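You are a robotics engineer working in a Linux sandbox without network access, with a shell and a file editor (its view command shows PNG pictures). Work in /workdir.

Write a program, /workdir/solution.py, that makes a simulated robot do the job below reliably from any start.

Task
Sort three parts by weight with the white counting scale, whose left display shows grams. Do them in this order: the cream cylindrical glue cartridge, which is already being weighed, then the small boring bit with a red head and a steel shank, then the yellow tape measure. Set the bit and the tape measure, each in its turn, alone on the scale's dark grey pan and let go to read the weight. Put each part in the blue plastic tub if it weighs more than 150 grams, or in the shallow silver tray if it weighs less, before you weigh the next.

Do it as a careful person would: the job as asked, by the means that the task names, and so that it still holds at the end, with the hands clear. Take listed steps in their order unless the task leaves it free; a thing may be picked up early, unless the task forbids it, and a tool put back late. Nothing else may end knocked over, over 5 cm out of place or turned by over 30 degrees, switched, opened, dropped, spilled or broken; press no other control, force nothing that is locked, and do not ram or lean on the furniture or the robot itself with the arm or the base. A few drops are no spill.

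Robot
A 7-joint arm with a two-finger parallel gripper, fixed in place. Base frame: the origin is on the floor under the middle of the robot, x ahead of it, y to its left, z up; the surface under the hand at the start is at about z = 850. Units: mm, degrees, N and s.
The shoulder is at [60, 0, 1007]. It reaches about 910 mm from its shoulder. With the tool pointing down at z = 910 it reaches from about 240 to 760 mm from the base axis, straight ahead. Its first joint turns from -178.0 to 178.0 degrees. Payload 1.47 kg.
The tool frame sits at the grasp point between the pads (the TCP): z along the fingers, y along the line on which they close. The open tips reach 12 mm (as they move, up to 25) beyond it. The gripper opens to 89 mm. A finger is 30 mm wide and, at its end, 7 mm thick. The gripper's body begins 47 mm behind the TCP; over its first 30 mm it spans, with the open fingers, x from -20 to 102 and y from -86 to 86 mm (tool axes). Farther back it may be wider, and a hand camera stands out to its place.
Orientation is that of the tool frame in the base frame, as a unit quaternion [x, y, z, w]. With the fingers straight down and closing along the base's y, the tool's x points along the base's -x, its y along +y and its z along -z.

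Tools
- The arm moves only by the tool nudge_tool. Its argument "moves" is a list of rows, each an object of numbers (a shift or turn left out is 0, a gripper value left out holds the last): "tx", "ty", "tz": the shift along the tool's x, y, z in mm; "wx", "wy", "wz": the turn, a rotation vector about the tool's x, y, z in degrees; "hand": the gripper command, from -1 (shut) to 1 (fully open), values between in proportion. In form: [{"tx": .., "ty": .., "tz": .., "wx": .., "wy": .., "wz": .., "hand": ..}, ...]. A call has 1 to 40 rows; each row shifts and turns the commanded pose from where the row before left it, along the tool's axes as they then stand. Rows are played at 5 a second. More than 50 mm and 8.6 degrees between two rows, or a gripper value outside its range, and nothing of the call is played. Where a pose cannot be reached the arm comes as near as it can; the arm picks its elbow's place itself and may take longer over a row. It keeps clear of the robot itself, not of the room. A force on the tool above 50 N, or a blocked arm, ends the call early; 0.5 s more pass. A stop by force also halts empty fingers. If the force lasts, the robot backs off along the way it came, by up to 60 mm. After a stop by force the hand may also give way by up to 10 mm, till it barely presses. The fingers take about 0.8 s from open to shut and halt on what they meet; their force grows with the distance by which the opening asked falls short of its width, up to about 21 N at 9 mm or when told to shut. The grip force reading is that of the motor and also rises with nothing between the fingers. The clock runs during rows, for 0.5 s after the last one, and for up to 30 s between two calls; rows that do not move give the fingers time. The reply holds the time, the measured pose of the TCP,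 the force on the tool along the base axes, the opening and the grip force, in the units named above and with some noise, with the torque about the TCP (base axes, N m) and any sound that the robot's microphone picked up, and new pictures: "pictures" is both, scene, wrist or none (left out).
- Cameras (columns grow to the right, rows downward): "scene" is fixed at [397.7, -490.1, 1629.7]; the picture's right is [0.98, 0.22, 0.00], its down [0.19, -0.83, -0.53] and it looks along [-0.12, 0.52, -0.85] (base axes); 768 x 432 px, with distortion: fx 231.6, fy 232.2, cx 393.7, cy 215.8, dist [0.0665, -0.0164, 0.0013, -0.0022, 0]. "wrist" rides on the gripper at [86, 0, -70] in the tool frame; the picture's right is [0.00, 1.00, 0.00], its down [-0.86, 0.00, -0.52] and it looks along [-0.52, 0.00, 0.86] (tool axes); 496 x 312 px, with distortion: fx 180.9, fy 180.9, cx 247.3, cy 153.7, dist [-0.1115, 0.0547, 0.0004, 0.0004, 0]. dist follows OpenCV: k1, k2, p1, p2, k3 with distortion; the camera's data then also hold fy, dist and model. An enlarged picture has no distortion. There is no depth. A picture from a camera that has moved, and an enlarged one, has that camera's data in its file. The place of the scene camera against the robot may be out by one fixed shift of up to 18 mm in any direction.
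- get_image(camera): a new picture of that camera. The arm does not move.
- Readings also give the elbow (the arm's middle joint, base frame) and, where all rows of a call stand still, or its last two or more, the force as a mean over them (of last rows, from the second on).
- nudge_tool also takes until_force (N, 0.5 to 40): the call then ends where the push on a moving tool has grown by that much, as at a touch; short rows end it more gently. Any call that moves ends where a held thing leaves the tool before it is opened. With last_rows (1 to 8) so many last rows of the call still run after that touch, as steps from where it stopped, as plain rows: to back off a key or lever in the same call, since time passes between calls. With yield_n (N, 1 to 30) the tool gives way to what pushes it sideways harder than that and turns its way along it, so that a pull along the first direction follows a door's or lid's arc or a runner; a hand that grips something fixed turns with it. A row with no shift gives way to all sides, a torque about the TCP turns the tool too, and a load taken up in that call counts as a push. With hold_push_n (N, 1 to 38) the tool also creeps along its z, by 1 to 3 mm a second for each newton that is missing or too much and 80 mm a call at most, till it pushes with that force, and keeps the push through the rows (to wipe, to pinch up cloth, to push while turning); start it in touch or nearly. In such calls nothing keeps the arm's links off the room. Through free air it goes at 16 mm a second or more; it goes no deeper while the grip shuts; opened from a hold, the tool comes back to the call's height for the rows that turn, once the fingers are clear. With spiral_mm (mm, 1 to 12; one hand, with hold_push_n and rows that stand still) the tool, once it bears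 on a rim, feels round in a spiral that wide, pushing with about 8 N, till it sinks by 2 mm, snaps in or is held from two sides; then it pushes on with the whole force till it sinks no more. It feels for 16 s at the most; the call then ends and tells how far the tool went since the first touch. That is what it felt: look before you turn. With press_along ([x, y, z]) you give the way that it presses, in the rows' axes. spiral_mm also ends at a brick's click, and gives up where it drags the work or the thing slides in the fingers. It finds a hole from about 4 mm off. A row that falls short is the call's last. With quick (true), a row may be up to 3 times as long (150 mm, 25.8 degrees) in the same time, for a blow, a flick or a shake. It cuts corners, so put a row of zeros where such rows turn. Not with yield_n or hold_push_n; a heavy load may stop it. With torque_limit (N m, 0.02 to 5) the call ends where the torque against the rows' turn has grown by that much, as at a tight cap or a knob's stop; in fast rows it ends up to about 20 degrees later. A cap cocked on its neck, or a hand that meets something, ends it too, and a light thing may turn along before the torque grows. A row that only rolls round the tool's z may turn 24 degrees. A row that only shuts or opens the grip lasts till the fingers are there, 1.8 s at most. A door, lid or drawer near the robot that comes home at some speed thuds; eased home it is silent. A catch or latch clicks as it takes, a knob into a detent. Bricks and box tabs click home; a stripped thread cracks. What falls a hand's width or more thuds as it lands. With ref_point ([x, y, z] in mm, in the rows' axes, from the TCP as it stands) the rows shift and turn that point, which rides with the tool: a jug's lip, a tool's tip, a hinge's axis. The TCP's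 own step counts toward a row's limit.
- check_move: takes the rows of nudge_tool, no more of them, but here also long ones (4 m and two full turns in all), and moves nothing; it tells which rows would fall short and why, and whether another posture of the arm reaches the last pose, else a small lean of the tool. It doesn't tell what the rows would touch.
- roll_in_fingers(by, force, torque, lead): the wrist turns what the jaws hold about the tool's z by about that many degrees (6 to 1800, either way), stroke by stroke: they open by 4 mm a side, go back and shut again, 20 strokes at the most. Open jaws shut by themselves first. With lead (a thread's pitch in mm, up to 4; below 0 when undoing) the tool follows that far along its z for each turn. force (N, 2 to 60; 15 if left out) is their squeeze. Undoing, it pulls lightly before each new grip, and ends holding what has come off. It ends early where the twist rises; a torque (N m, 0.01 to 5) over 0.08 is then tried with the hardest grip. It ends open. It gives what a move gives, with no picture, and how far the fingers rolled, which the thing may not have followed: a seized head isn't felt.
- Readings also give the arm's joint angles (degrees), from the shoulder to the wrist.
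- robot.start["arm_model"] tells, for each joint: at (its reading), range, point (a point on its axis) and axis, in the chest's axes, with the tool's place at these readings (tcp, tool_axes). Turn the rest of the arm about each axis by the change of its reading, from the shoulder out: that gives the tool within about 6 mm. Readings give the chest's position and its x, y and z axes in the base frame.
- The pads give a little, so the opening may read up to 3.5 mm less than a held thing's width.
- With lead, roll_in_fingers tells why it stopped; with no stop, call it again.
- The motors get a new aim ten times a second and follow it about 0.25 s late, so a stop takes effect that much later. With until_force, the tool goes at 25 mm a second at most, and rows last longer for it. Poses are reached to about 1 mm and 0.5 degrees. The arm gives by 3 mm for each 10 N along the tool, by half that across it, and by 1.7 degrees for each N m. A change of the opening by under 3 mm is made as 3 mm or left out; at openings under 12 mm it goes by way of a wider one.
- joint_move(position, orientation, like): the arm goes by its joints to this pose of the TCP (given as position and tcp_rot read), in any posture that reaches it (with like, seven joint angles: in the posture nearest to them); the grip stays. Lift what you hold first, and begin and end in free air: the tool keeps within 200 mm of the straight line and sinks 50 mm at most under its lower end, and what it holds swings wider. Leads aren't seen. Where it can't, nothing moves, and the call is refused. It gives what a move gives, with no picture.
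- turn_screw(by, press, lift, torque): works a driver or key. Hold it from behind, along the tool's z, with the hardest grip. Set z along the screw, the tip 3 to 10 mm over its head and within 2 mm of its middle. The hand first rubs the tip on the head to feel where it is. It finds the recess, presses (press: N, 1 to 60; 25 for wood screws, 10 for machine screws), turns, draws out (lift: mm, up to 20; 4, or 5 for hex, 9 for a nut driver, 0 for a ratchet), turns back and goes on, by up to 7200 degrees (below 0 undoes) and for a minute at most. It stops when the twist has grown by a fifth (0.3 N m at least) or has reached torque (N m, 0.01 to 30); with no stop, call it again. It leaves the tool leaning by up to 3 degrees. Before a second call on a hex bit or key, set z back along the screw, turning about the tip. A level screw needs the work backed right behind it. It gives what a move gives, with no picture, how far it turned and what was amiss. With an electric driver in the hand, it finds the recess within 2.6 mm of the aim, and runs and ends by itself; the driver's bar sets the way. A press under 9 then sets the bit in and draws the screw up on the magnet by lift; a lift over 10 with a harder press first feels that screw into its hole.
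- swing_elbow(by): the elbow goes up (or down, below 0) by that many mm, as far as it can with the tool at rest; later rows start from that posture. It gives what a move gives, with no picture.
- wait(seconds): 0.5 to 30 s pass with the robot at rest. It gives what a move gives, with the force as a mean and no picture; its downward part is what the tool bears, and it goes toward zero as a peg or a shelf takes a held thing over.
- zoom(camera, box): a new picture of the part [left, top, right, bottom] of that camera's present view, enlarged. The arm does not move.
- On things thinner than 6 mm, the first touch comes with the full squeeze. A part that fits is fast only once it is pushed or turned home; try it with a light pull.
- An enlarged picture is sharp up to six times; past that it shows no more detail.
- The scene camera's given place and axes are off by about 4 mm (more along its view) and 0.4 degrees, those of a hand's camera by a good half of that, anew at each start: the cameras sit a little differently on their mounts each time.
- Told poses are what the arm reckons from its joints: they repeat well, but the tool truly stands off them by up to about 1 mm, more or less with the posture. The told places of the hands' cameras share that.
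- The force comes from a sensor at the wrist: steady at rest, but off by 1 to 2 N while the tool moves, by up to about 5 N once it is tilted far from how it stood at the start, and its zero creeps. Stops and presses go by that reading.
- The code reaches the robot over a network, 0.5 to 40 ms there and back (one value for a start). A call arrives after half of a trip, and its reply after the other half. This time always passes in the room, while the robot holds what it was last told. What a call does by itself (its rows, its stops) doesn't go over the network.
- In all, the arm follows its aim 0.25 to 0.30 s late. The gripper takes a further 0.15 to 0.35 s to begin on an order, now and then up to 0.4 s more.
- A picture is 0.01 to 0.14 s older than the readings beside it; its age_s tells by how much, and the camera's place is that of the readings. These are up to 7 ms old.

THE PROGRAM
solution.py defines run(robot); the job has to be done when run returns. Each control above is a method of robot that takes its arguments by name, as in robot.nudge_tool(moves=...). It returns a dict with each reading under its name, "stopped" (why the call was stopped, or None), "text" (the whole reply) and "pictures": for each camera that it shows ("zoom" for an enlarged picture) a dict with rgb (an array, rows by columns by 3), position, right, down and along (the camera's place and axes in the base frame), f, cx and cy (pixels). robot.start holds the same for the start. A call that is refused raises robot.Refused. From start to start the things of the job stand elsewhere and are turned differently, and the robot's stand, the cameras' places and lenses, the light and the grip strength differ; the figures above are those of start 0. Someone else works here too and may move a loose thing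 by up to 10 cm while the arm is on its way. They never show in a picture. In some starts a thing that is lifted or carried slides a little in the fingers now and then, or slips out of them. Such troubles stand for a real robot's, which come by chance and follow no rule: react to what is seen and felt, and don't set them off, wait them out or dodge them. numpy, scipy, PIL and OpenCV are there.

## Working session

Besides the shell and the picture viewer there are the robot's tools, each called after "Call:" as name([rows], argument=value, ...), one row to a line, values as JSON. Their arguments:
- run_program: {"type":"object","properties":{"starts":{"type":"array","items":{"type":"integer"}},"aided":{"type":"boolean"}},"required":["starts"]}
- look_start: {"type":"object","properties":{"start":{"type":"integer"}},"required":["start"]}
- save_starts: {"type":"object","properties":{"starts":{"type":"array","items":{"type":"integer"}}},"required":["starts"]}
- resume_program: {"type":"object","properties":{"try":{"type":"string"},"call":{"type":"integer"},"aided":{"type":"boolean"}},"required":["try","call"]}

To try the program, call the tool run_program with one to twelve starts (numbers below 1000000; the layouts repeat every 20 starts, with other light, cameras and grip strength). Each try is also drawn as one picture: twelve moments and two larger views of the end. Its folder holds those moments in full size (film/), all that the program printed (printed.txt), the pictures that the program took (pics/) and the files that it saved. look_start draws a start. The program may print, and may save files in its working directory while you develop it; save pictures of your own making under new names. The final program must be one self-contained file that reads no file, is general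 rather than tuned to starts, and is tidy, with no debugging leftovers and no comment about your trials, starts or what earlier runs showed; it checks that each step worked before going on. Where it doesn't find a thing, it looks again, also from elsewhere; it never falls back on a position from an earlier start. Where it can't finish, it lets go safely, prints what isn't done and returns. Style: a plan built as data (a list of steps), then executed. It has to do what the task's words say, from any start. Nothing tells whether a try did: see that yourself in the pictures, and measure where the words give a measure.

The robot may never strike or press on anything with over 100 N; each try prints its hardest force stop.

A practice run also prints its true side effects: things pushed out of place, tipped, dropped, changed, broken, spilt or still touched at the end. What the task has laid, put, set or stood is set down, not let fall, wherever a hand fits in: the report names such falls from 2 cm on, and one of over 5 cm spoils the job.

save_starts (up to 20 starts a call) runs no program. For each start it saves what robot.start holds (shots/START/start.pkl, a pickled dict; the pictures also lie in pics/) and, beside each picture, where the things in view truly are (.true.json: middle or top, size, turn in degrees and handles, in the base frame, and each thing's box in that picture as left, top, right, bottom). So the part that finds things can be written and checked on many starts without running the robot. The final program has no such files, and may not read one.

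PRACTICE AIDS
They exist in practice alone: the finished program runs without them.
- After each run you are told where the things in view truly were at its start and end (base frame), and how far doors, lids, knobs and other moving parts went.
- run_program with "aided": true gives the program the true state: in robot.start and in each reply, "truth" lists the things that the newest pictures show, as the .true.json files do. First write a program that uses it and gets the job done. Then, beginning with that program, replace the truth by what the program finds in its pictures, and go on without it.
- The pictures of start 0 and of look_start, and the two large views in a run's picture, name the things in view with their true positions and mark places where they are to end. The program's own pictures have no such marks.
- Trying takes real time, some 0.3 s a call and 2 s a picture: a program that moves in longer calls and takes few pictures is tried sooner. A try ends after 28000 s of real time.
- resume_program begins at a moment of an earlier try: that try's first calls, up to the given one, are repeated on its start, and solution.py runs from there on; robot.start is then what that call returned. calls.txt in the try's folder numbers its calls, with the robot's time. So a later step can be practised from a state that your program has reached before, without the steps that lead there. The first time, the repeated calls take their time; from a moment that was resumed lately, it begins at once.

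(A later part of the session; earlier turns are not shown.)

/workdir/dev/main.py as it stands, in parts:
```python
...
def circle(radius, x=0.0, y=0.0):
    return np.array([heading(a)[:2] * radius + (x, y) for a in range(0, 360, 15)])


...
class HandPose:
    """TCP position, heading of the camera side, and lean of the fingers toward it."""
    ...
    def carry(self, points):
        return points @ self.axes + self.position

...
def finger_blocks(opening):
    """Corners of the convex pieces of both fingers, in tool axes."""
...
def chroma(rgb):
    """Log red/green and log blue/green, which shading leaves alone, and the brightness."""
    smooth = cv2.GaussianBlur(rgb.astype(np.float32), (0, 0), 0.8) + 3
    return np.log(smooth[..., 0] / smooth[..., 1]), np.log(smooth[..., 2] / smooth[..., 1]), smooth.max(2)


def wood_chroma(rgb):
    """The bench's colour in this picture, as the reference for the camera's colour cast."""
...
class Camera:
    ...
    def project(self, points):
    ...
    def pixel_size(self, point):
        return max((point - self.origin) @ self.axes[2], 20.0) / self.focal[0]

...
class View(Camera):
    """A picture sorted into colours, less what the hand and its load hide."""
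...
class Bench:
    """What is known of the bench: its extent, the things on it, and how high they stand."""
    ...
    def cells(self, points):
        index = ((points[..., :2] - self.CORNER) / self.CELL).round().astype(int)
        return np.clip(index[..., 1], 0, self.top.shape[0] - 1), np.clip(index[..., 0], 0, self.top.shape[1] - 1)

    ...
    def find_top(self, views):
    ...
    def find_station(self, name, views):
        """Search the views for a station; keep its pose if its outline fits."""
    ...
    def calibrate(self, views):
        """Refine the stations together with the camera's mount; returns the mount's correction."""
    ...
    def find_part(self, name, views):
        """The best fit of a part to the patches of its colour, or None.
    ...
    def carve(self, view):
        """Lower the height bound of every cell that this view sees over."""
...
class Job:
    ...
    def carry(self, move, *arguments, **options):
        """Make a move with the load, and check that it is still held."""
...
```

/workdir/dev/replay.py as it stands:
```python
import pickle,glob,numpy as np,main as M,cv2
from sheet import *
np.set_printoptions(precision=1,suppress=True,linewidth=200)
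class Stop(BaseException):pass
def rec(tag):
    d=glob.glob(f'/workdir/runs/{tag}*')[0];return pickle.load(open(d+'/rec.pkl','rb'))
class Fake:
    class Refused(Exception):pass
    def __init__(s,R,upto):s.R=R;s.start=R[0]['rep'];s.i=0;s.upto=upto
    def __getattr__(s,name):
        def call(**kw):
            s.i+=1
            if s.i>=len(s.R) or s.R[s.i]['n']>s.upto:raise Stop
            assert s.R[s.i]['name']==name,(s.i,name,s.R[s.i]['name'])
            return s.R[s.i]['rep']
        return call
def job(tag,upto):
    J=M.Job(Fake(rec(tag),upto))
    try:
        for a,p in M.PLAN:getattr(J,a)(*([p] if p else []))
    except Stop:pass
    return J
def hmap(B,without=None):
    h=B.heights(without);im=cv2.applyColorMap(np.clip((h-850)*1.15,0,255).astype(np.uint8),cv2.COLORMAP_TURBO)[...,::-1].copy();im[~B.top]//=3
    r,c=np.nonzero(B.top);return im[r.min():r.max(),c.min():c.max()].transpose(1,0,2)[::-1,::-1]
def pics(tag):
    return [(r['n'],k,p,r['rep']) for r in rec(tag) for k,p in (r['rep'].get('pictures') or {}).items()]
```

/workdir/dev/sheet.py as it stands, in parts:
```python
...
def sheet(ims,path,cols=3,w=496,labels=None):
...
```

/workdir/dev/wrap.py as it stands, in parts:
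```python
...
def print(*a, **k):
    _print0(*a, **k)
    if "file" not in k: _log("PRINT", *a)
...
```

Call:
run_program(starts=[410,431,452,473,494,515,536,557,578,599])

```text
start 410: the program ran to its end; ended at 297 s after 156 calls; force stops 0; side effects: none; picture: runs/022_start410/film.png
truly, at the start (base frame, mm): glue cartridge middle [640.0, 167.0, 966.0], turned -18.0 degrees; picking tub middle [720.0, -130.0, 885.0], turned -180.0 degrees; hinge boring bit middle [477.0, 325.0, 881.0], turned -69.0 degrees; scale pan top [740.0, 150.0, 936.0], turned -90.0 degrees; drip tray middle [519.0, -527.0, 870.0], turned 42.0 degrees; tape measure middle [415.0, -236.0, 867.0], turned -107.0 degrees; piece weight dial middle [488.0, 50.0, 895.0], turned to -0.0 degrees (shut -60.0, open 60.0); tare button middle [540.0, 240.0, 944.0], slid to -0.0 (shut 0.0, open 4.0)
truly, at the end (base frame, mm): glue cartridge middle [672.0, -127.0, 884.0], turned -60.0 degrees; picking tub middle [720.0, -130.0, 885.0], turned -180.0 degrees; hinge boring bit middle [520.0, -525.0, 885.0], turned -76.0 degrees; scale pan top [740.0, 150.0, 936.0], turned -90.0 degrees; drip tray middle [519.0, -527.0, 870.0], turned 42.0 degrees; tape measure middle [760.0, -128.0, 871.0], turned -132.0 degrees; piece weight dial middle [488.0, 50.0, 895.0], turned to -0.0 degrees (shut -60.0, open 60.0)
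truly, parts that move: piece weight dial turns from -60 (shut) to 60 (open) degrees: -0 at the start, -0 to -0 on the way, -0 at the end; tare button slides from 0 (shut) to 4 (open) mm: -0 at the start, -0 to -0 on the way, -0 at the end; scale pan slides from -2 (shut) to 8 (open) mm: 0.2 at the start, -0 to 0.2 on the way, -0 at the end; print button slides from 0 (shut) to 4 (open) mm: -0 at the start, -0 to -0 on the way, -0 at the end; printer lid turns from 0 (shut) to 95 (open) degrees: -0 at the start, -0 to -0 on the way, -0 at the end; third bottom right small parts cabinet drawer slides from 0 (shut) to 125 (open) mm: 0 at the start, 0 to 0 on the way, 0 at the end; third bottom third small parts cabinet drawer slides from 0 (shut) to 125 (open) mm: 0 at the start, 0 to 0 on the way, 0 at the end
glue cartridge: 197 g, for the tub
boring bit: 90 g, for the tray
tape measure: 200 g, for the tub

start 431: the program ran to its end; ended at 1309 s after 817 calls; force stops 0; side effects: none; picture: runs/022_start431/film.png
truly, at the start (base frame, mm): glue cartridge middle [648.0, 65.0, 966.0], turned -82.0 degrees; picking tub middle [620.0, -180.0, 885.0], turned -180.0 degrees; hinge boring bit middle [305.0, 557.0, 881.0], turned -94.0 degrees; scale pan top [640.0, 100.0, 936.0], turned -90.0 degrees; drip tray middle [435.0, -454.0, 870.0], turned -48.0 degrees; tape measure middle [342.0, -144.0, 867.0], turned -118.0 degrees; tare button middle [440.0, 190.0, 944.0], slid to -0.0 (shut 0.0, open 4.0); print button middle [554.0, 415.0, 931.0], slid to -0.0 (shut 0.0, open 4.0)
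truly, at the end (base frame, mm): glue cartridge middle [671.0, -179.0, 884.0], turned -106.0 degrees; picking tub middle [620.0, -180.0, 885.0], turned -180.0 degrees; hinge boring bit middle [305.0, 557.0, 881.0], turned -94.0 degrees; scale pan top [640.0, 100.0, 936.0], turned -90.0 degrees; drip tray middle [435.0, -454.0, 870.0], turned -48.0 degrees; tape measure middle [342.0, -144.0, 867.0], turned -118.0 degrees; piece weight dial middle [388.0, 0.0, 895.0], turned to -0.0 degrees (shut -60.0, open 60.0)
truly, parts that move: tare button slides from 0 (shut) to 4 (open) mm: -0 at the start, -0 to -0 on the way, -0 at the end; print button slides from 0 (shut) to 4 (open) mm: -0 at the start, -0 to -0 on the way, -0 at the end; piece weight dial turns from -60 (shut) to 60 (open) degrees: -0 at the start, -0 to -0 on the way, -0 at the end; scale pan slides from -2 (shut) to 8 (open) mm: 0.2 at the start, -0 to 0.2 on the way, -0 at the end; printer lid turns from 0 (shut) to 95 (open) degrees: -0 at the start, -0 to -0 on the way, -0 at the end; third bottom third small parts cabinet drawer slides from 0 (shut) to 125 (open) mm: 0 at the start, 0 to 0 on the way, 0 at the end; third bottom right small parts cabinet drawer slides from 0 (shut) to 125 (open) mm: 0 at the start, 0 to 0 on the way, 0 at the end; repair wax stick drawer slides from 0 (shut) to 440 (open) mm: 0 at the start, 0 to 0 on the way, 0 at the end
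glue cartridge: 197 g, for the tub
trying again: the boring bit is not to be seen
trying again: the boring bit is not to be seen
trying again: the boring bit is not to be seen
trying again: the boring bit is not to be seen
trying again: the boring bit is not to be seen
trying again: the boring bit is not to be seen
trying again: the boring bit is not to be seen
trying again: the boring bit is not to be seen
stopped: too many failed attempts
not done: weigh boring bit, sort boring bit, weigh tape measure, sort tape measure, confirm

start 452: the program ran to its end; ended at 372 s after 205 calls; force stops 0; side effects: none; picture: runs/022_start452/film.png
truly, at the start (base frame, mm): glue cartridge middle [652.0, 249.0, 966.0], turned -105.0 degrees; picking tub middle [615.0, -250.0, 885.0], turned -75.0 degrees; hinge boring bit middle [573.0, 394.0, 881.0], turned 68.0 degrees; scale pan top [640.0, 150.0, 936.0], turned -90.0 degrees; drip tray middle [527.0, -540.0, 870.0], turned -130.0 degrees; tape measure middle [434.0, -224.0, 867.0], turned 102.0 degrees; tare button middle [440.0, 240.0, 944.0], slid to -0.0 (shut 0.0, open 4.0); piece weight dial middle [388.0, 50.0, 895.0], turned to -0.0 degrees (shut -60.0, open 60.0); counting scale middle [600.0, 150.0, 894.0], turned -90.0 degrees; scale pan middle [640.0, 150.0, 930.0], slid to 0.2 (shut -2.0, open 8.0); print button middle [554.0, 465.0, 931.0], slid to -0.0 (shut 0.0, open 4.0)
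truly, at the end (base frame, mm): glue cartridge middle [626.0, -301.0, 884.0], turned 178.0 degrees; picking tub middle [615.0, -250.0, 885.0], turned -75.0 degrees; hinge boring bit middle [527.0, -543.0, 885.0], turned 20.0 degrees; scale pan top [640.0, 150.0, 936.0], turned -90.0 degrees; drip tray middle [527.0, -540.0, 870.0], turned -130.0 degrees; tape measure middle [605.0, -213.0, 871.0], turned 48.0 degrees; piece weight dial middle [388.0, 50.0, 895.0], turned to -0.0 degrees (shut -60.0, open 60.0)
truly, parts that move: tare button slides from 0 (shut) to 4 (open) mm: -0 at the start, -0 to -0 on the way, -0 at the end; piece weight dial turns from -60 (shut) to 60 (open) degrees: -0 at the start, -0 to -0 on the way, -0 at the end; scale pan slides from -2 (shut) to 8 (open) mm: 0.2 at the start, 0 to 0.2 on the way, -0 at the end; print button slides from 0 (shut) to 4 (open) mm: -0 at the start, -0 to -0 on the way, -0 at the end; printer lid turns from 0 (shut) to 95 (open) degrees: -0 at the start, -0 to -0 on the way, -0 at the end; third bottom second small parts cabinet drawer slides from 0 (shut) to 125 (open) mm: 0 at the start, 0 to 0 on the way, 0 at the end; third bottom third small parts cabinet drawer slides from 0 (shut) to 125 (open) mm: 0 at the start, 0 to 0 on the way, 0 at the end; third bottom left small parts cabinet drawer slides from 0 (shut) to 125 (open) mm: 0 at the start, 0 to 0 on the way, 0 at the end
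glue cartridge: 197 g, for the tub
trying again: the fingers closed to 0.0 mm
boring bit: 90 g, for the tray
tape measure: 200 g, for the tub

start 473: the program ran to its end; ended at 296 s after 157 calls; force stops 0; side effects: none; picture: runs/022_start473/film.png
truly, at the start (base frame, mm): glue cartridge middle [528.0, 694.0, 966.0], turned -55.0 degrees; picking tub middle [641.0, 180.0, 885.0], turned 35.0 degrees; hinge boring bit middle [32.0, 713.0, 881.0], turned -100.0 degrees; scale pan top [453.0, 594.0, 936.0], turned -45.0 degrees; drip tray middle [856.0, 0.0, 870.0], turned 63.0 degrees; tape measure middle [345.0, 272.0, 867.0], turned 112.0 degrees
truly, at the end (base frame, mm): glue cartridge middle [672.0, 225.0, 884.0], turned -34.0 degrees; picking tub middle [641.0, 180.0, 885.0], turned 35.0 degrees; hinge boring bit middle [856.0, -2.0, 885.0], turned -155.0 degrees; scale pan top [453.0, 594.0, 936.0], turned -45.0 degrees; drip tray middle [856.0, 0.0, 870.0], turned 63.0 degrees; tape measure middle [610.0, 157.0, 871.0], turned 76.0 degrees; piece weight dial middle [345.0, 345.0, 895.0], turned to -0.0 degrees (shut -60.0, open 60.0)
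truly, parts that move: piece weight dial turns from -60 (shut) to 60 (open) degrees: -0 at the start, -0 to -0 on the way, -0 at the end; tare button slides from 0 (shut) to 4 (open) mm: -0 at the start, -0 to -0 on the way, -0 at the end; scale pan slides from -2 (shut) to 8 (open) mm: 0.2 at the start, -0 to 0.2 on the way, -0 at the end; print button slides from 0 (shut) to 4 (open) mm: -0 at the start, -0 to -0 on the way, -0 at the end; printer lid turns from 0 (shut) to 95 (open) degrees: -0 at the start, -0 to -0 on the way, -0 at the end
glue cartridge: 197 g, for the tub
boring bit: 90 g, for the tray
tape measure: 200 g, for the tub

start 494: the program ran to its end; ended at 337 s after 189 calls; force stops 0; side effects: none; picture: runs/022_start494/film.png
truly, at the start (base frame, mm): glue cartridge middle [551.0, 149.0, 967.0], turned 114.0 degrees; picking tub middle [636.0, -159.0, 885.0], turned -4.0 degrees; hinge boring bit middle [465.0, 494.0, 881.0], turned 169.0 degrees; scale pan top [690.0, 100.0, 936.0], turned -90.0 degrees; drip tray middle [554.0, -450.0, 870.0], turned -100.0 degrees; tape measure middle [398.0, -139.0, 867.0], turned 172.0 degrees; tare button middle [490.0, 190.0, 944.0], slid to -0.0 (shut 0.0, open 4.0); print button middle [604.0, 415.0, 931.0], slid to -0.0 (shut 0.0, open 4.0)
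truly, at the end (base frame, mm): glue cartridge middle [688.0, -161.0, 884.0], turned 91.0 degrees; picking tub middle [636.0, -159.0, 885.0], turned -4.0 degrees; hinge boring bit middle [556.0, -451.0, 885.0], turned 102.0 degrees; scale pan top [690.0, 100.0, 936.0], turned -90.0 degrees; drip tray middle [554.0, -450.0, 870.0], turned -100.0 degrees; tape measure middle [598.0, -155.0, 871.0], turned 134.0 degrees; piece weight dial middle [438.0, 0.0, 895.0], turned to -0.0 degrees (shut -60.0, open 60.0); tare button middle [490.0, 190.0, 944.0], slid to -0.0 (shut 0.0, open 4.0)
truly, parts that move: tare button slides from 0 (shut) to 4 (open) mm: -0 at the start, -0 to -0 on the way, -0 at the end; print button slides from 0 (shut) to 4 (open) mm: -0 at the start, -0 to -0 on the way, -0 at the end; piece weight dial turns from -60 (shut) to 60 (open) degrees: -0 at the start, -0 to -0 on the way, -0 at the end; scale pan slides from -2 (shut) to 8 (open) mm: 0.1 at the start, -0 to 0.2 on the way, -0 at the end; printer lid turns from 0 (shut) to 95 (open) degrees: -0 at the start, -0 to -0 on the way, -0 at the end; repair wax stick drawer slides from 0 (shut) to 440 (open) mm: 0 at the start, 0 to 0 on the way, 0 at the end; gauge plunger slides from 0 (shut) to 45 (open) mm: -0 at the start, -0 to -0 on the way, -0 at the end
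glue cartridge: 200 g, for the tub
the boring bit fell out of the fingers
trying again: stopped in row 7: the held thing left the tool; the commanded pose is now the measured one
boring bit: 90 g, for the tray
tape measure: 200 g, for the tub
the tape measure fell out of the fingers
trying again: stopped in row 6: the held thing left the tool; the commanded pose is now the measured one

start 515: the program ran to its end; ended at 447 s after 243 calls; force stops 0; side effects: none; picture: runs/022_start515/film.png
truly, at the start (base frame, mm): glue cartridge middle [549.0, 5.0, 967.0], turned 157.0 degrees; picking tub middle [670.0, -180.0, 885.0], turned -180.0 degrees; hinge boring bit middle [385.0, 465.0, 881.0], turned 36.0 degrees; scale pan top [690.0, 100.0, 936.0], turned -90.0 degrees; drip tray middle [463.0, -611.0, 870.0], turned 169.0 degrees; tape measure middle [398.0, -198.0, 867.0], turned 60.0 degrees; tare button middle [490.0, 190.0, 944.0], slid to -0.0 (shut 0.0, open 4.0); piece weight dial middle [438.0, 0.0, 895.0], turned to -0.0 degrees (shut -60.0, open 60.0)
truly, at the end (base frame, mm): glue cartridge middle [620.0, -180.0, 884.0], turned 131.0 degrees; picking tub middle [670.0, -180.0, 885.0], turned -180.0 degrees; hinge boring bit middle [433.0, -606.0, 885.0], turned -97.0 degrees; scale pan top [690.0, 100.0, 936.0], turned -90.0 degrees; drip tray middle [463.0, -611.0, 870.0], turned 169.0 degrees; tape measure middle [724.0, -180.0, 871.0], turned 56.0 degrees; piece weight dial middle [438.0, 0.0, 895.0], turned to -0.0 degrees (shut -60.0, open 60.0)
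truly, parts that move: tare button slides from 0 (shut) to 4 (open) mm: -0 at the start, -0 to -0 on the way, -0 at the end; piece weight dial turns from -60 (shut) to 60 (open) degrees: -0 at the start, -0 to -0 on the way, -0 at the end; scale pan slides from -2 (shut) to 8 (open) mm: 0.1 at the start, -0 to 0.3 on the way, -0 at the end; print button slides from 0 (shut) to 4 (open) mm: -0 at the start, -0 to -0 on the way, -0 at the end; repair wax stick drawer slides from 0 (shut) to 440 (open) mm: 0 at the start, 0 to 0 on the way, 0 at the end; third bottom right small parts cabinet drawer slides from 0 (shut) to 125 (open) mm: 0 at the start, 0 to 0 on the way, 0 at the end; printer lid turns from 0 (shut) to 95 (open) degrees: -0 at the start, -0 to -0 on the way, -0 at the end; gauge plunger slides from 0 (shut) to 45 (open) mm: -0 at the start, -0 to -0 on the way, -0 at the end
the glue cartridge fell out of the fingers
trying again: stopped in row 7: the held thing left the tool; the commanded pose is now the measured one
glue cartridge: 200 g, for the tub
boring bit: 90 g, for the tray
the boring bit fell out of the fingers
trying again: stopped in row 8: the held thing left the tool; the commanded pose is now the measured one
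the tape measure fell out of the fingers
trying again: stopped in row 8: the held thing left the tool; the commanded pose is now the measured one
tape measure: 200 g, for the tub
the tape measure fell out of the fingers
trying again: stopped in row 7: the held thing left the tool; the commanded pose is now the measured one
the tape measure fell out of the fingers
trying again: stopped in row 5: the held thing left the tool; the commanded pose is now the measured one

start 536: the program ran to its end; ended at 320 s after 169 calls; force stops 0; side effects: none; picture: runs/022_start536/film.png
truly, at the start (base frame, mm): glue cartridge middle [570.0, 164.0, 966.0], turned -154.0 degrees; picking tub middle [670.0, -130.0, 885.0], turned 180.0 degrees; hinge boring bit middle [569.0, 341.0, 881.0], turned -113.0 degrees; scale pan top [690.0, 150.0, 936.0], turned -90.0 degrees; drip tray middle [577.0, -609.0, 870.0], turned 34.0 degrees; tape measure middle [364.0, -217.0, 867.0], turned 145.0 degrees; tare button middle [490.0, 240.0, 944.0], slid to -0.0 (shut 0.0, open 4.0); piece weight dial middle [438.0, 50.0, 895.0], turned to -0.0 degrees (shut -60.0, open 60.0)
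truly, at the end (base frame, mm): glue cartridge middle [620.0, -129.0, 884.0], turned 160.0 degrees; picking tub middle [670.0, -130.0, 885.0], turned -180.0 degrees; hinge boring bit middle [579.0, -609.0, 885.0], turned 113.0 degrees; scale pan top [690.0, 150.0, 936.0], turned -90.0 degrees; drip tray middle [577.0, -609.0, 870.0], turned 34.0 degrees; tape measure middle [710.0, -130.0, 871.0], turned 138.0 degrees; piece weight dial middle [438.0, 50.0, 895.0], turned to -0.0 degrees (shut -60.0, open 60.0); tare button middle [490.0, 240.0, 944.0], slid to -0.0 (shut 0.0, open 4.0); scale pan middle [690.0, 150.0, 930.0], slid to -0.0 (shut -2.0, open 8.0); counting scale middle [650.0, 150.0, 894.0], turned -90.0 degrees
truly, parts that move: tare button slides from 0 (shut) to 4 (open) mm: -0 at the start, -0 to -0 on the way, -0 at the end; piece weight dial turns from -60 (shut) to 60 (open) degrees: -0 at the start, -0 to -0 on the way, -0 at the end; scale pan slides from -2 (shut) to 8 (open) mm: 0.2 at the start, -0 to 0.2 on the way, -0 at the end; print button slides from 0 (shut) to 4 (open) mm: -0 at the start, -0 to -0 on the way, -0 at the end; printer lid turns from 0 (shut) to 95 (open) degrees: -0 at the start, -0 to -0 on the way, -0 at the end; third bottom third small parts cabinet drawer slides from 0 (shut) to 125 (open) mm: 0 at the start, 0 to 0 on the way, 0 at the end; third bottom right small parts cabinet drawer slides from 0 (shut) to 125 (open) mm: 0 at the start, 0 to 0 on the way, 0 at the end
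glue cartridge: 200 g, for the tub
boring bit: 90 g, for the tray
tape measure: 200 g, for the tub

start 557: the program ran to its end; ended at 309 s after 170 calls; force stops 0; side effects: none; picture: runs/022_start557/film.png
truly, at the start (base frame, mm): glue cartridge middle [612.0, 28.0, 966.0], turned -96.0 degrees; picking tub middle [541.0, -229.0, 885.0], turned 102.0 degrees; hinge boring bit middle [531.0, 282.0, 881.0], turned -14.0 degrees; scale pan top [640.0, 100.0, 936.0], turned -90.0 degrees; drip tray middle [446.0, -495.0, 870.0], turned 171.0 degrees; tape measure middle [341.0, -256.0, 867.0], turned 77.0 degrees; tare button middle [440.0, 190.0, 944.0], slid to -0.0 (shut 0.0, open 4.0); print button middle [554.0, 415.0, 931.0], slid to -0.0 (shut 0.0, open 4.0); piece weight dial middle [388.0, 0.0, 895.0], turned to -0.0 degrees (shut -60.0, open 60.0); scale pan middle [640.0, 100.0, 930.0], slid to 0.2 (shut -2.0, open 8.0); counting scale middle [600.0, 100.0, 894.0], turned -90.0 degrees; printer lid middle [669.0, 470.0, 966.0], turned to -0.0 degrees (shut 0.0, open 95.0); label printer middle [630.0, 470.0, 901.0], turned -90.0 degrees
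truly, at the end (base frame, mm): glue cartridge middle [550.0, -276.0, 884.0], turned -156.0 degrees; picking tub middle [541.0, -229.0, 885.0], turned 102.0 degrees; hinge boring bit middle [445.0, -494.0, 885.0], turned -160.0 degrees; scale pan top [640.0, 100.0, 936.0], turned -90.0 degrees; drip tray middle [446.0, -495.0, 870.0], turned 171.0 degrees; tape measure middle [532.0, -188.0, 871.0], turned 47.0 degrees; piece weight dial middle [388.0, 0.0, 895.0], turned to -0.0 degrees (shut -60.0, open 60.0); scale pan middle [640.0, 100.0, 930.0], slid to -0.0 (shut -2.0, open 8.0)
truly, parts that move: tare button slides from 0 (shut) to 4 (open) mm: -0 at the start, -0 to -0 on the way, -0 at the end; print button slides from 0 (shut) to 4 (open) mm: -0 at the start, -0 to -0 on the way, -0 at the end; piece weight dial turns from -60 (shut) to 60 (open) degrees: -0 at the start, -0 to -0 on the way, -0 at the end; scale pan slides from -2 (shut) to 8 (open) mm: 0.2 at the start, -0 to 0.2 on the way, -0 at the end; printer lid turns from 0 (shut) to 95 (open) degrees: -0 at the start, -0 to -0 on the way, -0 at the end; repair wax stick drawer slides from 0 (shut) to 440 (open) mm: 0 at the start, 0 to 0 on the way, 0 at the end
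glue cartridge: 197 g, for the tub
boring bit: 90 g, for the tray
the boring bit fell out of the fingers
trying again: stopped in row 7: the held thing left the tool; the commanded pose is now the measured one
tape measure: 200 g, for the tub

start 578: the program ran to its end; ended at 287 s after 153 calls; force stops 0; side effects: none; picture: runs/022_start578/film.png
truly, at the start (base frame, mm): glue cartridge middle [737.0, 190.0, 966.0], turned -24.0 degrees; picking tub middle [670.0, -180.0, 885.0], turned -180.0 degrees; hinge boring bit middle [422.0, 500.0, 881.0], turned -102.0 degrees; scale pan top [690.0, 100.0, 936.0], turned -90.0 degrees; drip tray middle [646.0, -543.0, 870.0], turned -105.0 degrees; tape measure middle [419.0, -211.0, 867.0], turned 83.0 degrees; piece weight dial middle [438.0, 0.0, 895.0], turned to -0.0 degrees (shut -60.0, open 60.0)
truly, at the end (base frame, mm): glue cartridge middle [722.0, -179.0, 884.0], turned -41.0 degrees; picking tub middle [670.0, -180.0, 885.0], turned -180.0 degrees; hinge boring bit middle [648.0, -544.0, 885.0], turned 171.0 degrees; scale pan top [690.0, 100.0, 936.0], turned -90.0 degrees; drip tray middle [646.0, -543.0, 870.0], turned -105.0 degrees; tape measure middle [622.0, -180.0, 871.0], turned 56.0 degrees; piece weight dial middle [438.0, 0.0, 895.0], turned to -0.0 degrees (shut -60.0, open 60.0)
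truly, parts that move: piece weight dial turns from -60 (shut) to 60 (open) degrees: -0 at the start, -0 to -0 on the way, -0 at the end; tare button slides from 0 (shut) to 4 (open) mm: -0 at the start, -0 to -0 on the way, -0 at the end; scale pan slides from -2 (shut) to 8 (open) mm: 0.2 at the start, -0 to 0.2 on the way, -0 at the end; print button slides from 0 (shut) to 4 (open) mm: -0 at the start, -0 to -0 on the way, -0 at the end; printer lid turns from 0 (shut) to 95 (open) degrees: -0 at the start, -0 to -0 on the way, -0 at the end; third bottom second small parts cabinet drawer slides from 0 (shut) to 125 (open) mm: 0 at the start, 0 to 0 on the way, 0 at the end; repair wax stick drawer slides from 0 (shut) to 440 (open) mm: 0 at the start, 0 to 0 on the way, 0 at the end; third bottom right small parts cabinet drawer slides from 0 (shut) to 125 (open) mm: 0 at the start, 0 to 0 on the way, 0 at the end
glue cartridge: 197 g, for the tub
boring bit: 90 g, for the tray
tape measure: 200 g, for the tub

start 599: the program ran to its end; ended at 282 s after 154 calls; force stops 0; side effects: none; picture: runs/022_start599/film.png
truly, at the start (base frame, mm): glue cartridge middle [652.0, 97.0, 966.0], turned 38.0 degrees; picking tub middle [685.0, -182.0, 885.0], turned -179.0 degrees; hinge boring bit middle [462.0, 225.0, 881.0], turned 18.0 degrees; scale pan top [740.0, 100.0, 936.0], turned -90.0 degrees; drip tray middle [703.0, -429.0, 870.0], turned 26.0 degrees; tape measure middle [411.0, -356.0, 867.0], turned 95.0 degrees; piece weight dial middle [488.0, 0.0, 895.0], turned to -0.0 degrees (shut -60.0, open 60.0)
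truly, at the end (base frame, mm): glue cartridge middle [637.0, -183.0, 884.0], turned 13.0 degrees; picking tub middle [685.0, -182.0, 885.0], turned -179.0 degrees; hinge boring bit middle [677.0, -443.0, 885.0], turned -14.0 degrees; scale pan top [740.0, 100.0, 936.0], turned -90.0 degrees; drip tray middle [703.0, -429.0, 870.0], turned 26.0 degrees; tape measure middle [735.0, -183.0, 871.0], turned 147.0 degrees; piece weight dial middle [488.0, 0.0, 895.0], turned to -0.0 degrees (shut -60.0, open 60.0)
truly, parts that move: piece weight dial turns from -60 (shut) to 60 (open) degrees: -0 at the start, -0 to -0 on the way, -0 at the end; tare button slides from 0 (shut) to 4 (open) mm: -0 at the start, -0 to -0 on the way, -0 at the end; scale pan slides from -2 (shut) to 8 (open) mm: 0.2 at the start, -0 to 0.2 on the way, -0 at the end; print button slides from 0 (shut) to 4 (open) mm: -0 at the start, -0 to -0 on the way, -0 at the end; printer lid turns from 0 (shut) to 95 (open) degrees: -0 at the start, -0 to -0 on the way, -0 at the end; third bottom third small parts cabinet drawer slides from 0 (shut) to 125 (open) mm: 0 at the start, 0 to 0 on the way, 0 at the end; third bottom second small parts cabinet drawer slides from 0 (shut) to 125 (open) mm: 0 at the start, 0 to 0 on the way, 0 at the end
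glue cartridge: 197 g, for the tub
boring bit: 90 g, for the tray
tape measure: 200 g, for the tub
```

View /workdir/runs/021_start305/film.png

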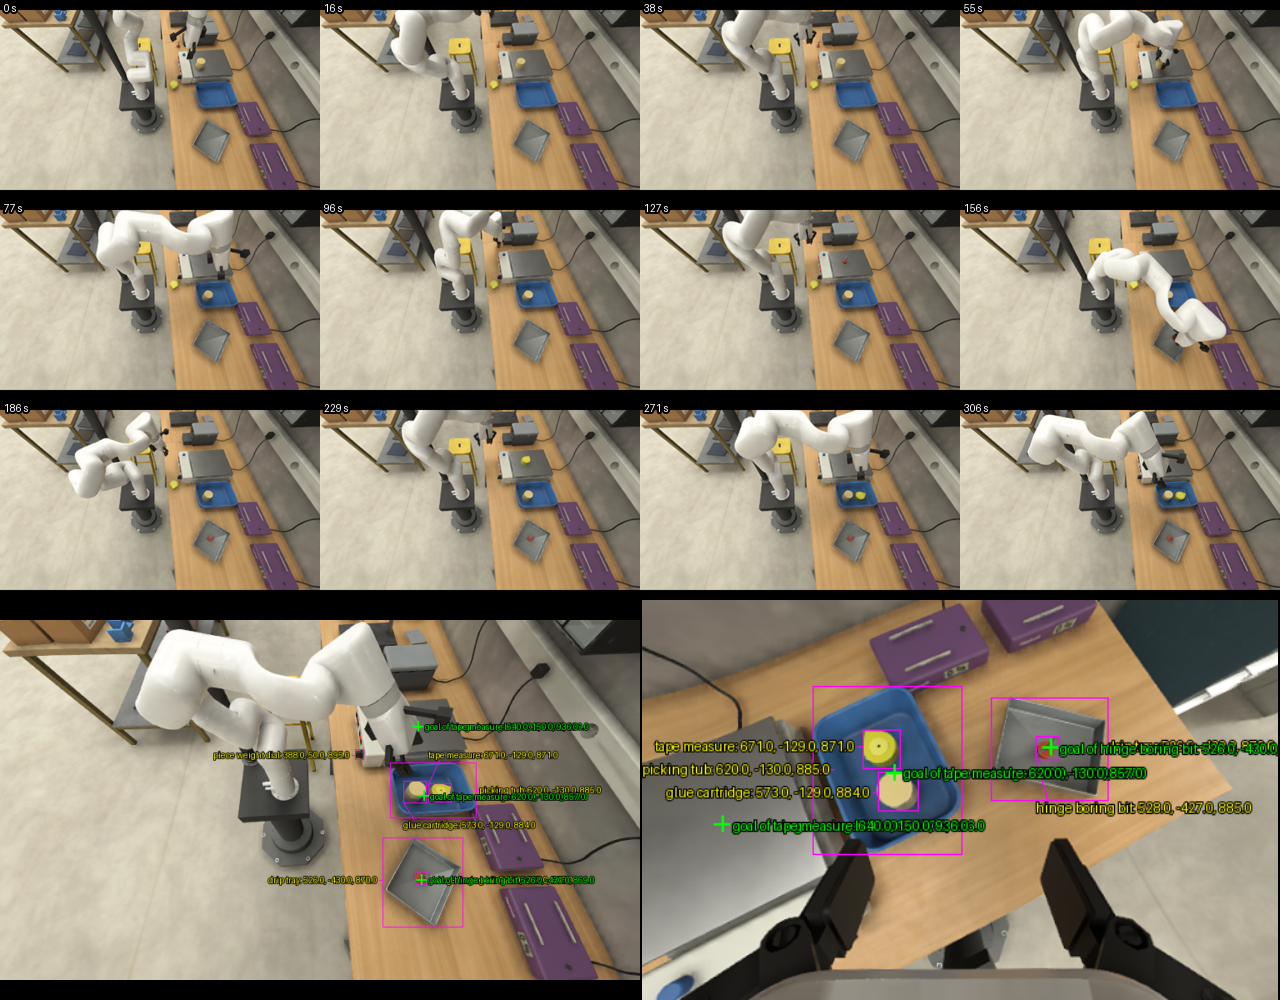

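```bash
cd /workdir/runs/022_start431; ls pics | head -30; ls pics | wc -l; cat pics/$(ls pics | grep wrist.json | head -1) | head -40; head -20 calls.txt | cut -c1-200; cd /workdir/dev; cat sheet.py; cat data.py
```

```text
000_scene.json
000_scene.png
000_wrist.json
000_wrist.png
004_wrist.json
004_wrist.png
006_wrist.json
006_wrist.png
008_wrist.json
008_wrist.png
011_wrist.json
011_wrist.png
013_wrist.json
013_wrist.png
017_wrist.json
017_wrist.png
020_wrist.json
020_wrist.png
021_zoom.json
021_zoom.png
023_zoom.json
023_zoom.png
027_wrist.json
027_wrist.png
029_wrist.json
029_wrist.png
032_wrist.json
032_wrist.png
041_wrist.json
041_wrist.png
656
{"position": [186.8, 282.1, 1320.7], "right": [-0.0022, 1.0, -0.0003], "down": [0.8551, 0.0021, 0.5187], "along": [0.5187, 0.0009, -0.8551], "f": 180.9, "cx": 247.3, "cy": 153.7, "fy": 180.9, "dist": [-0.1115, 0.0547, 0.0004, 0.0004, 0], "model": "radial", "age_s": 0.132}1 3.5 s joint_move
2 5.0 s nudge_tool
3 5.0 s get_image
4 7.4 s nudge_tool
5 7.4 s get_image
6 9.8 s nudge_tool
7 9.8 s get_image
8 12.2 s nudge_tool
9 12.2 s get_image
10 14.5 s nudge_tool
11 14.6 s get_image
12 21.6 s swing_elbow
13 25.3 s nudge_tool
14 25.3 s get_image
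15 29.6 s nudge_tool
16 29.7 s get_image
17 29.8 s zoom
18 30.9 s wait
19 30.9 s zoom
20 31.9 s swing_elbow
import numpy as np, cv2
from PIL import Image
def sheet(ims,path,cols=3,w=496,labels=None):
    ims=[cv2.resize(np.ascontiguousarray(i),(w,int(round(i.shape[0]*w/i.shape[1]))),interpolation=cv2.INTER_AREA) for i in ims]
    h=max(i.shape[0] for i in ims);rows=(len(ims)+cols-1)//cols
    W=np.zeros((h*rows,w*cols,3),np.uint8)
    for j,i in enumerate(ims):
        if i.ndim==2:i=np.dstack([i]*3)
        i=i.copy()
        if labels: cv2.putText(i,str(labels[j]),(3,13),0,0.45,(0,0,0),3);cv2.putText(i,str(labels[j]),(3,13),0,0.45,(255,255,255),1)
        W[(j//cols)*h:(j//cols)*h+i.shape[0],(j%cols)*w:(j%cols+1)*w]=i
    Image.fromarray(W).save(path)
import pickle,glob,json,numpy as np
def probes():
    out={}
    for f in sorted(glob.glob('/workdir/runs/00[56]_start*/saved.pkl')):
        S=pickle.load(open(f,'rb'))
        if len(S)>5: out[int(f.split('start')[1].split('/')[0])]=S
    return out
def shots():
    out={}
    for d in glob.glob('/workdir/shots/*'):
        s=pickle.load(open(d+'/start.pkl','rb'));T={}
        for c in('scene','wrist'):
            for th in json.load(open(f'{d}/pics/000_{c}.true.json'))['things']:
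                if th['name']!='scale pan' or 'top' in th: T.setdefault(th['name'],th)
        s['T']=T;out[int(d.split('/')[-1])]=s
    return dict(sorted(out.items()))
LAY={}
def layout(n):
    if not LAY:
        for i,s in shots().items():
            if i<20:
                T=s['T'];L={k:np.array(T[v]['centre']+[T[v]['yaw']]) for k,v in dict(cartridge='glue cartridge',bit='hinge boring bit',tape='tape measure',tub='picking tub',tray='drip tray').items()}
                if 'scale pan' in T:
                    a=T['scale pan']['yaw']+90;c=np.array(T['scale pan']['top'][:2])-40*np.array([np.cos(np.radians(a)),np.sin(np.radians(a))])
                else: a=0;c=T['counting scale']['centre'][:2]
                L['scale']=np.array([*c,850,a]);LAY[i]=L
    return LAY[n%20]
```

Call:
save_starts(starts=[431])

```text
shots/431: start.pkl, pics/000_scene.true.json, pics/000_wrist.true.json
```

```bash
cd /workdir/dev; cat > fromdir.py <<'E'
import json,glob,numpy as np,main as M,cv2
from PIL import Image
from sheet import sheet
np.set_printoptions(precision=2,suppress=True,linewidth=200)
def load(run,cam='wrist'):
    out=[]
    for f in sorted(glob.glob(f'/workdir/runs/{run}/pics/*_{cam}.json')):
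        p=json.load(open(f));p['rgb']=np.array(Image.open(f[:-4]+'png').convert('RGB'));p['n']=int(f.split('/')[-1][:3]);out.append(p)
    return out
E
python3 - <<'E'
from fromdir import *
P=load('022_start431');wood=M.wood_chroma(P[0]['rgb']);print(wood)
ims=[];lab=[]
for p in P[:40]:
    v=M.View(p,wood);px=v.project(np.array([305,557,858.]))
    if 0<px[0]<496 and 0<px[1]<312:
        a,b,br=M.chroma(v.rgb);x,y=px.round().astype(int)
        print(p['n'],px,round(v.pixel_size(np.array([305,557,858.])),2),v.colours['red'][max(y-15,0):y+15,max(x-15,0):x+15].sum())
        im=v.rgb.copy();cv2.circle(im,(x,y),18,(0,255,0),1);im[v.colours['red']]=(255,0,255);ims.append(im);lab.append(p['n'])
sheet(ims[:6],'/tmp/a.png',3,496,lab)
E
```

```text
(np.float32(0.21364167), np.float32(-0.41345915))
0 [351.81 101.13] 2.53 130
8 [ 13.15 248.59] 2.27 303
11 [112.85 157.08] 2.45 113
13 [214.9 117.7] 2.55 113
20 [228.77 249.62] 2.25 120
32 [ 18.63 236.44] 2.26 207
61 [ 15.1  247.33] 2.28 309
63 [111.94 159.45] 2.45 121
66 [214.55 117.75] 2.54 116
69 [ 16.45 216.02] 2.13 283
114 [ 15.06 247.96] 2.28 308
116 [111.69 156.84] 2.44 114
120 [215.26 118.45] 2.55 118
123 [ 16.47 217.67] 2.13 279
```

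View /tmp/a.png

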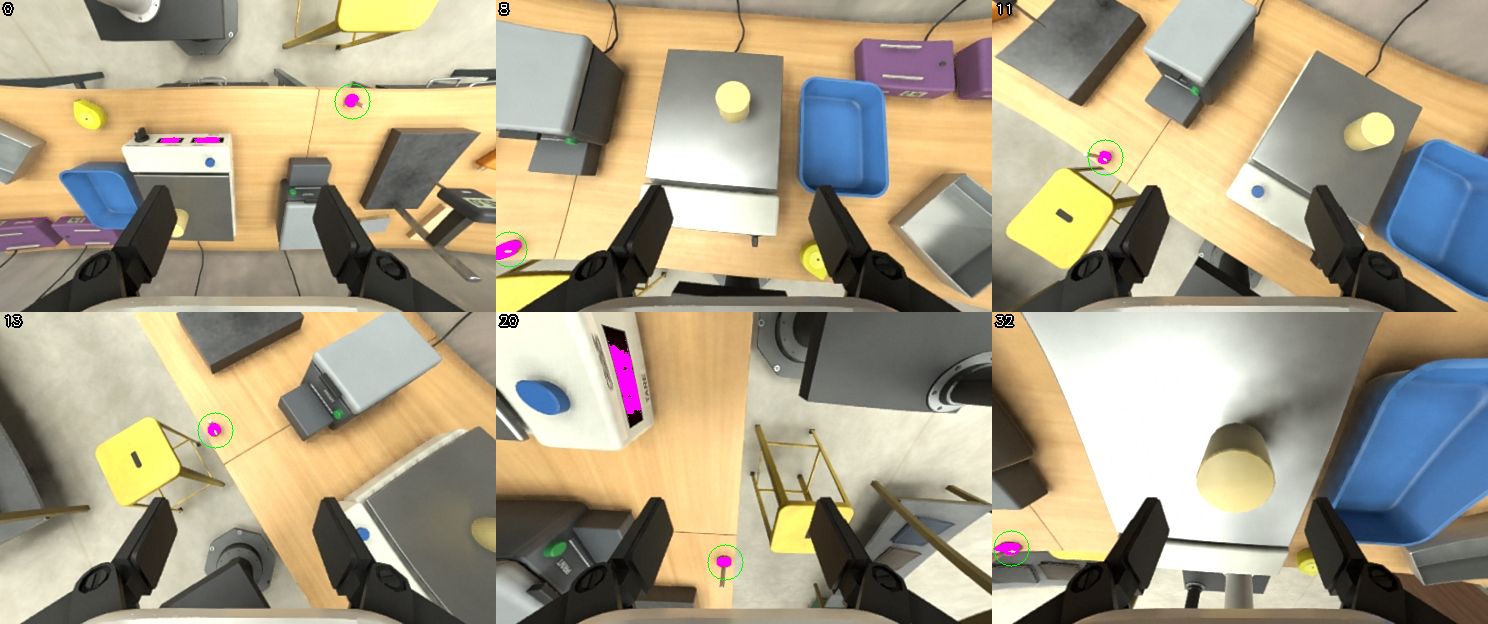

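```bash
cd /workdir/dev; cat >> fromdir.py <<'E'
def hand_of(p):
    r,d,a=(np.array(p[k]) for k in('right','down','along'))
    c,s=np.cos(np.radians(31)),np.sin(np.radians(31))
    z=a*c-d*s;x=-a*s-d*c;y=r
    pos=np.array(p['position'])-86*x+70*z
    return M.HandPose(pos,np.degrees(np.arctan2(y[0],-y[1])),np.degrees(np.arctan2(x[2],-z[2])))
def view(p,wood,opening=89):
    h=hand_of(p);return M.View(p,wood,[h.carry(b) for b in M.finger_blocks(opening)])
def survey(run):
    P=load(run);wood=M.wood_chroma(P[0]['rgb']);V=[view(p,wood) for p in P[:6]]
    B=M.Bench();B.find_top(V);ok=[B.find_station(n,V) for n in M.STATIONS]
    mount=B.calibrate(V)
    for v in V:B.carve(v)
    return P,wood,V,B,mount
E
python3 - <<'E'
from fromdir import *
from replay import hmap
P,wood,V,B,mount=survey('022_start431')
pt=np.array([305,557,858.]);print(B.top[B.cells(pt)],B.stations)
for v in V: print(B.find_part('boring bit',[v]))
ims=[]
for v in (V[0],V[4],V[5]):
    im=v.rgb.copy();im[v.colours['wood']]=(0,160,0);ims.append(im)
a,b,br=M.chroma(V[5].rgb);print(V[5].rgb[100,225],V[5].rgb[135,240],V[5].rgb[200,280],a[100,225]-wood[0],b[100,225]-wood[1])
h=hmap(B);sheet(ims+[h],'/tmp/a.png',2,600)
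E
```

```text
False {'scale': array([599.6, 100.4, 850. ,   0.2]), 'tub': array([ 622. , -178.8,  850. ,   -0.1]), 'tray': array([ 437. , -453.9,  850. ,  132.1])}
None
None
None
None
None
None
[253 223 155] [255 234 167] [250 204 138] -0.09085199 0.051573962
```

View /tmp/a.png

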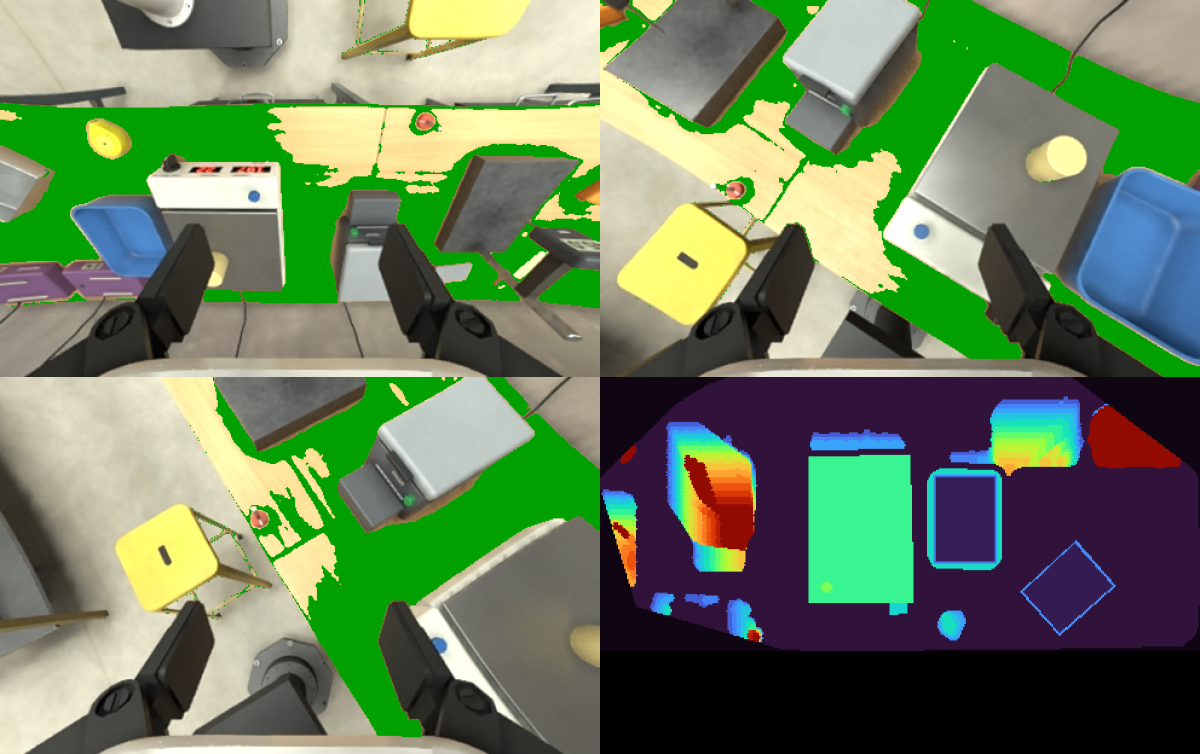

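Call:
save_starts(starts=[1000,1001,1002,1003,1004,1005,1006,1007,1008,1009,1010,1011,1012,1013,1014,1015,1016,1017,1018,1019])

```text
shots/1000: start.pkl, pics/000_scene.true.json, pics/000_wrist.true.json
shots/1001: start.pkl, pics/000_scene.true.json, pics/000_wrist.true.json
shots/1002: start.pkl, pics/000_scene.true.json, pics/000_wrist.true.json
shots/1003: start.pkl, pics/000_scene.true.json, pics/000_wrist.true.json
shots/1004: start.pkl, pics/000_scene.true.json, pics/000_wrist.true.json
shots/1005: start.pkl, pics/000_scene.true.json, pics/000_wrist.true.json
shots/1006: start.pkl, pics/000_scene.true.json, pics/000_wrist.true.json
shots/1007: start.pkl, pics/000_scene.true.json, pics/000_wrist.true.json
shots/1008: start.pkl, pics/000_scene.true.json, pics/000_wrist.true.json
shots/1009: start.pkl, pics/000_scene.true.json, pics/000_wrist.true.json
shots/1010: start.pkl, pics/000_scene.true.json, pics/000_wrist.true.json
shots/1011: start.pkl, pics/000_scene.true.json, pics/000_wrist.true.json
shots/1012: start.pkl, pics/000_scene.true.json, pics/000_wrist.true.json
shots/1013: start.pkl, pics/000_scene.true.json, pics/000_wrist.true.json
shots/1014: start.pkl, pics/000_scene.true.json, pics/000_wrist.true.json
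shots/1015: start.pkl, pics/000_scene.true.json, pics/000_wrist.true.json
shots/1016: start.pkl, pics/000_scene.true.json, pics/000_wrist.true.json
shots/1017: start.pkl, pics/000_scene.true.json, pics/000_wrist.true.json
shots/1018: start.pkl, pics/000_scene.true.json, pics/000_wrist.true.json
shots/1019: start.pkl, pics/000_scene.true.json, pics/000_wrist.true.json
```

Call:
save_starts(starts=[1020,1021,1022,1023,1024,1025,1026,1027,1028,1029,1030,1031,1032,1033,1034,1035,1036,1037,1038,1039])

```text
shots/1020: start.pkl, pics/000_scene.true.json, pics/000_wrist.true.json
shots/1021: start.pkl, pics/000_scene.true.json, pics/000_wrist.true.json
shots/1022: start.pkl, pics/000_scene.true.json, pics/000_wrist.true.json
shots/1023: start.pkl, pics/000_scene.true.json, pics/000_wrist.true.json
shots/1024: start.pkl, pics/000_scene.true.json, pics/000_wrist.true.json
shots/1025: start.pkl, pics/000_scene.true.json, pics/000_wrist.true.json
shots/1026: start.pkl, pics/000_scene.true.json, pics/000_wrist.true.json
shots/1027: start.pkl, pics/000_scene.true.json, pics/000_wrist.true.json
shots/1028: start.pkl, pics/000_scene.true.json, pics/000_wrist.true.json
shots/1029: start.pkl, pics/000_scene.true.json, pics/000_wrist.true.json
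shots/1030: start.pkl, pics/000_scene.true.json, pics/000_wrist.true.json
shots/1031: start.pkl, pics/000_scene.true.json, pics/000_wrist.true.json
shots/1032: start.pkl, pics/000_scene.true.json, pics/000_wrist.true.json
shots/1033: start.pkl, pics/000_scene.true.json, pics/000_wrist.true.json
shots/1034: start.pkl, pics/000_scene.true.json, pics/000_wrist.true.json
shots/1035: start.pkl, pics/000_scene.true.json, pics/000_wrist.true.json
shots/1036: start.pkl, pics/000_scene.true.json, pics/000_wrist.true.json
shots/1037: start.pkl, pics/000_scene.true.json, pics/000_wrist.true.json
shots/1038: start.pkl, pics/000_scene.true.json, pics/000_wrist.true.json
shots/1039: start.pkl, pics/000_scene.true.json, pics/000_wrist.true.json
```

Call:
save_starts(starts=[1040,1041,1042,1043,1044,1045,1046,1047,1048,1049,1050,1051,1052,1053,1054,1055,1056,1057,1058,1059])

```text
shots/1040: start.pkl, pics/000_scene.true.json, pics/000_wrist.true.json
shots/1041: start.pkl, pics/000_scene.true.json, pics/000_wrist.true.json
shots/1042: start.pkl, pics/000_scene.true.json, pics/000_wrist.true.json
shots/1043: start.pkl, pics/000_scene.true.json, pics/000_wrist.true.json
shots/1044: start.pkl, pics/000_scene.true.json, pics/000_wrist.true.json
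shots/1045: start.pkl, pics/000_scene.true.json, pics/000_wrist.true.json
shots/1046: start.pkl, pics/000_scene.true.json, pics/000_wrist.true.json
shots/1047: start.pkl, pics/000_scene.true.json, pics/000_wrist.true.json
shots/1048: start.pkl, pics/000_scene.true.json, pics/000_wrist.true.json
shots/1049: start.pkl, pics/000_scene.true.json, pics/000_wrist.true.json
shots/1050: start.pkl, pics/000_scene.true.json, pics/000_wrist.true.json
shots/1051: start.pkl, pics/000_scene.true.json, pics/000_wrist.true.json
shots/1052: start.pkl, pics/000_scene.true.json, pics/000_wrist.true.json
shots/1053: start.pkl, pics/000_scene.true.json, pics/000_wrist.true.json
shots/1054: start.pkl, pics/000_scene.true.json, pics/000_wrist.true.json
shots/1055: start.pkl, pics/000_scene.true.json, pics/000_wrist.true.json
shots/1056: start.pkl, pics/000_scene.true.json, pics/000_wrist.true.json
shots/1057: start.pkl, pics/000_scene.true.json, pics/000_wrist.true.json
shots/1058: start.pkl, pics/000_scene.true.json, pics/000_wrist.true.json
shots/1059: start.pkl, pics/000_scene.true.json, pics/000_wrist.true.json
```

Call:
save_starts(starts=[1060,1061,1062,1063,1064,1065,1066,1067,1068,1069,1070,1071,1072,1073,1074,1075,1076,1077,1078,1079])

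```text
shots/1060: start.pkl, pics/000_scene.true.json, pics/000_wrist.true.json
shots/1061: start.pkl, pics/000_scene.true.json, pics/000_wrist.true.json
shots/1062: start.pkl, pics/000_scene.true.json, pics/000_wrist.true.json
shots/1063: start.pkl, pics/000_scene.true.json, pics/000_wrist.true.json
shots/1064: start.pkl, pics/000_scene.true.json, pics/000_wrist.true.json
shots/1065: start.pkl, pics/000_scene.true.json, pics/000_wrist.true.json
shots/1066: start.pkl, pics/000_scene.true.json, pics/000_wrist.true.json
shots/1067: start.pkl, pics/000_scene.true.json, pics/000_wrist.true.json
shots/1068: start.pkl, pics/000_scene.true.json, pics/000_wrist.true.json
shots/1069: start.pkl, pics/000_scene.true.json, pics/000_wrist.true.json
shots/1070: start.pkl, pics/000_scene.true.json, pics/000_wrist.true.json
shots/1071: start.pkl, pics/000_scene.true.json, pics/000_wrist.true.json
shots/1072: start.pkl, pics/000_scene.true.json, pics/000_wrist.true.json
shots/1073: start.pkl, pics/000_scene.true.json, pics/000_wrist.true.json
shots/1074: start.pkl, pics/000_scene.true.json, pics/000_wrist.true.json
shots/1075: start.pkl, pics/000_scene.true.json, pics/000_wrist.true.json
shots/1076: start.pkl, pics/000_scene.true.json, pics/000_wrist.true.json
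shots/1077: start.pkl, pics/000_scene.true.json, pics/000_wrist.true.json
shots/1078: start.pkl, pics/000_scene.true.json, pics/000_wrist.true.json
shots/1079: start.pkl, pics/000_scene.true.json, pics/000_wrist.true.json
```

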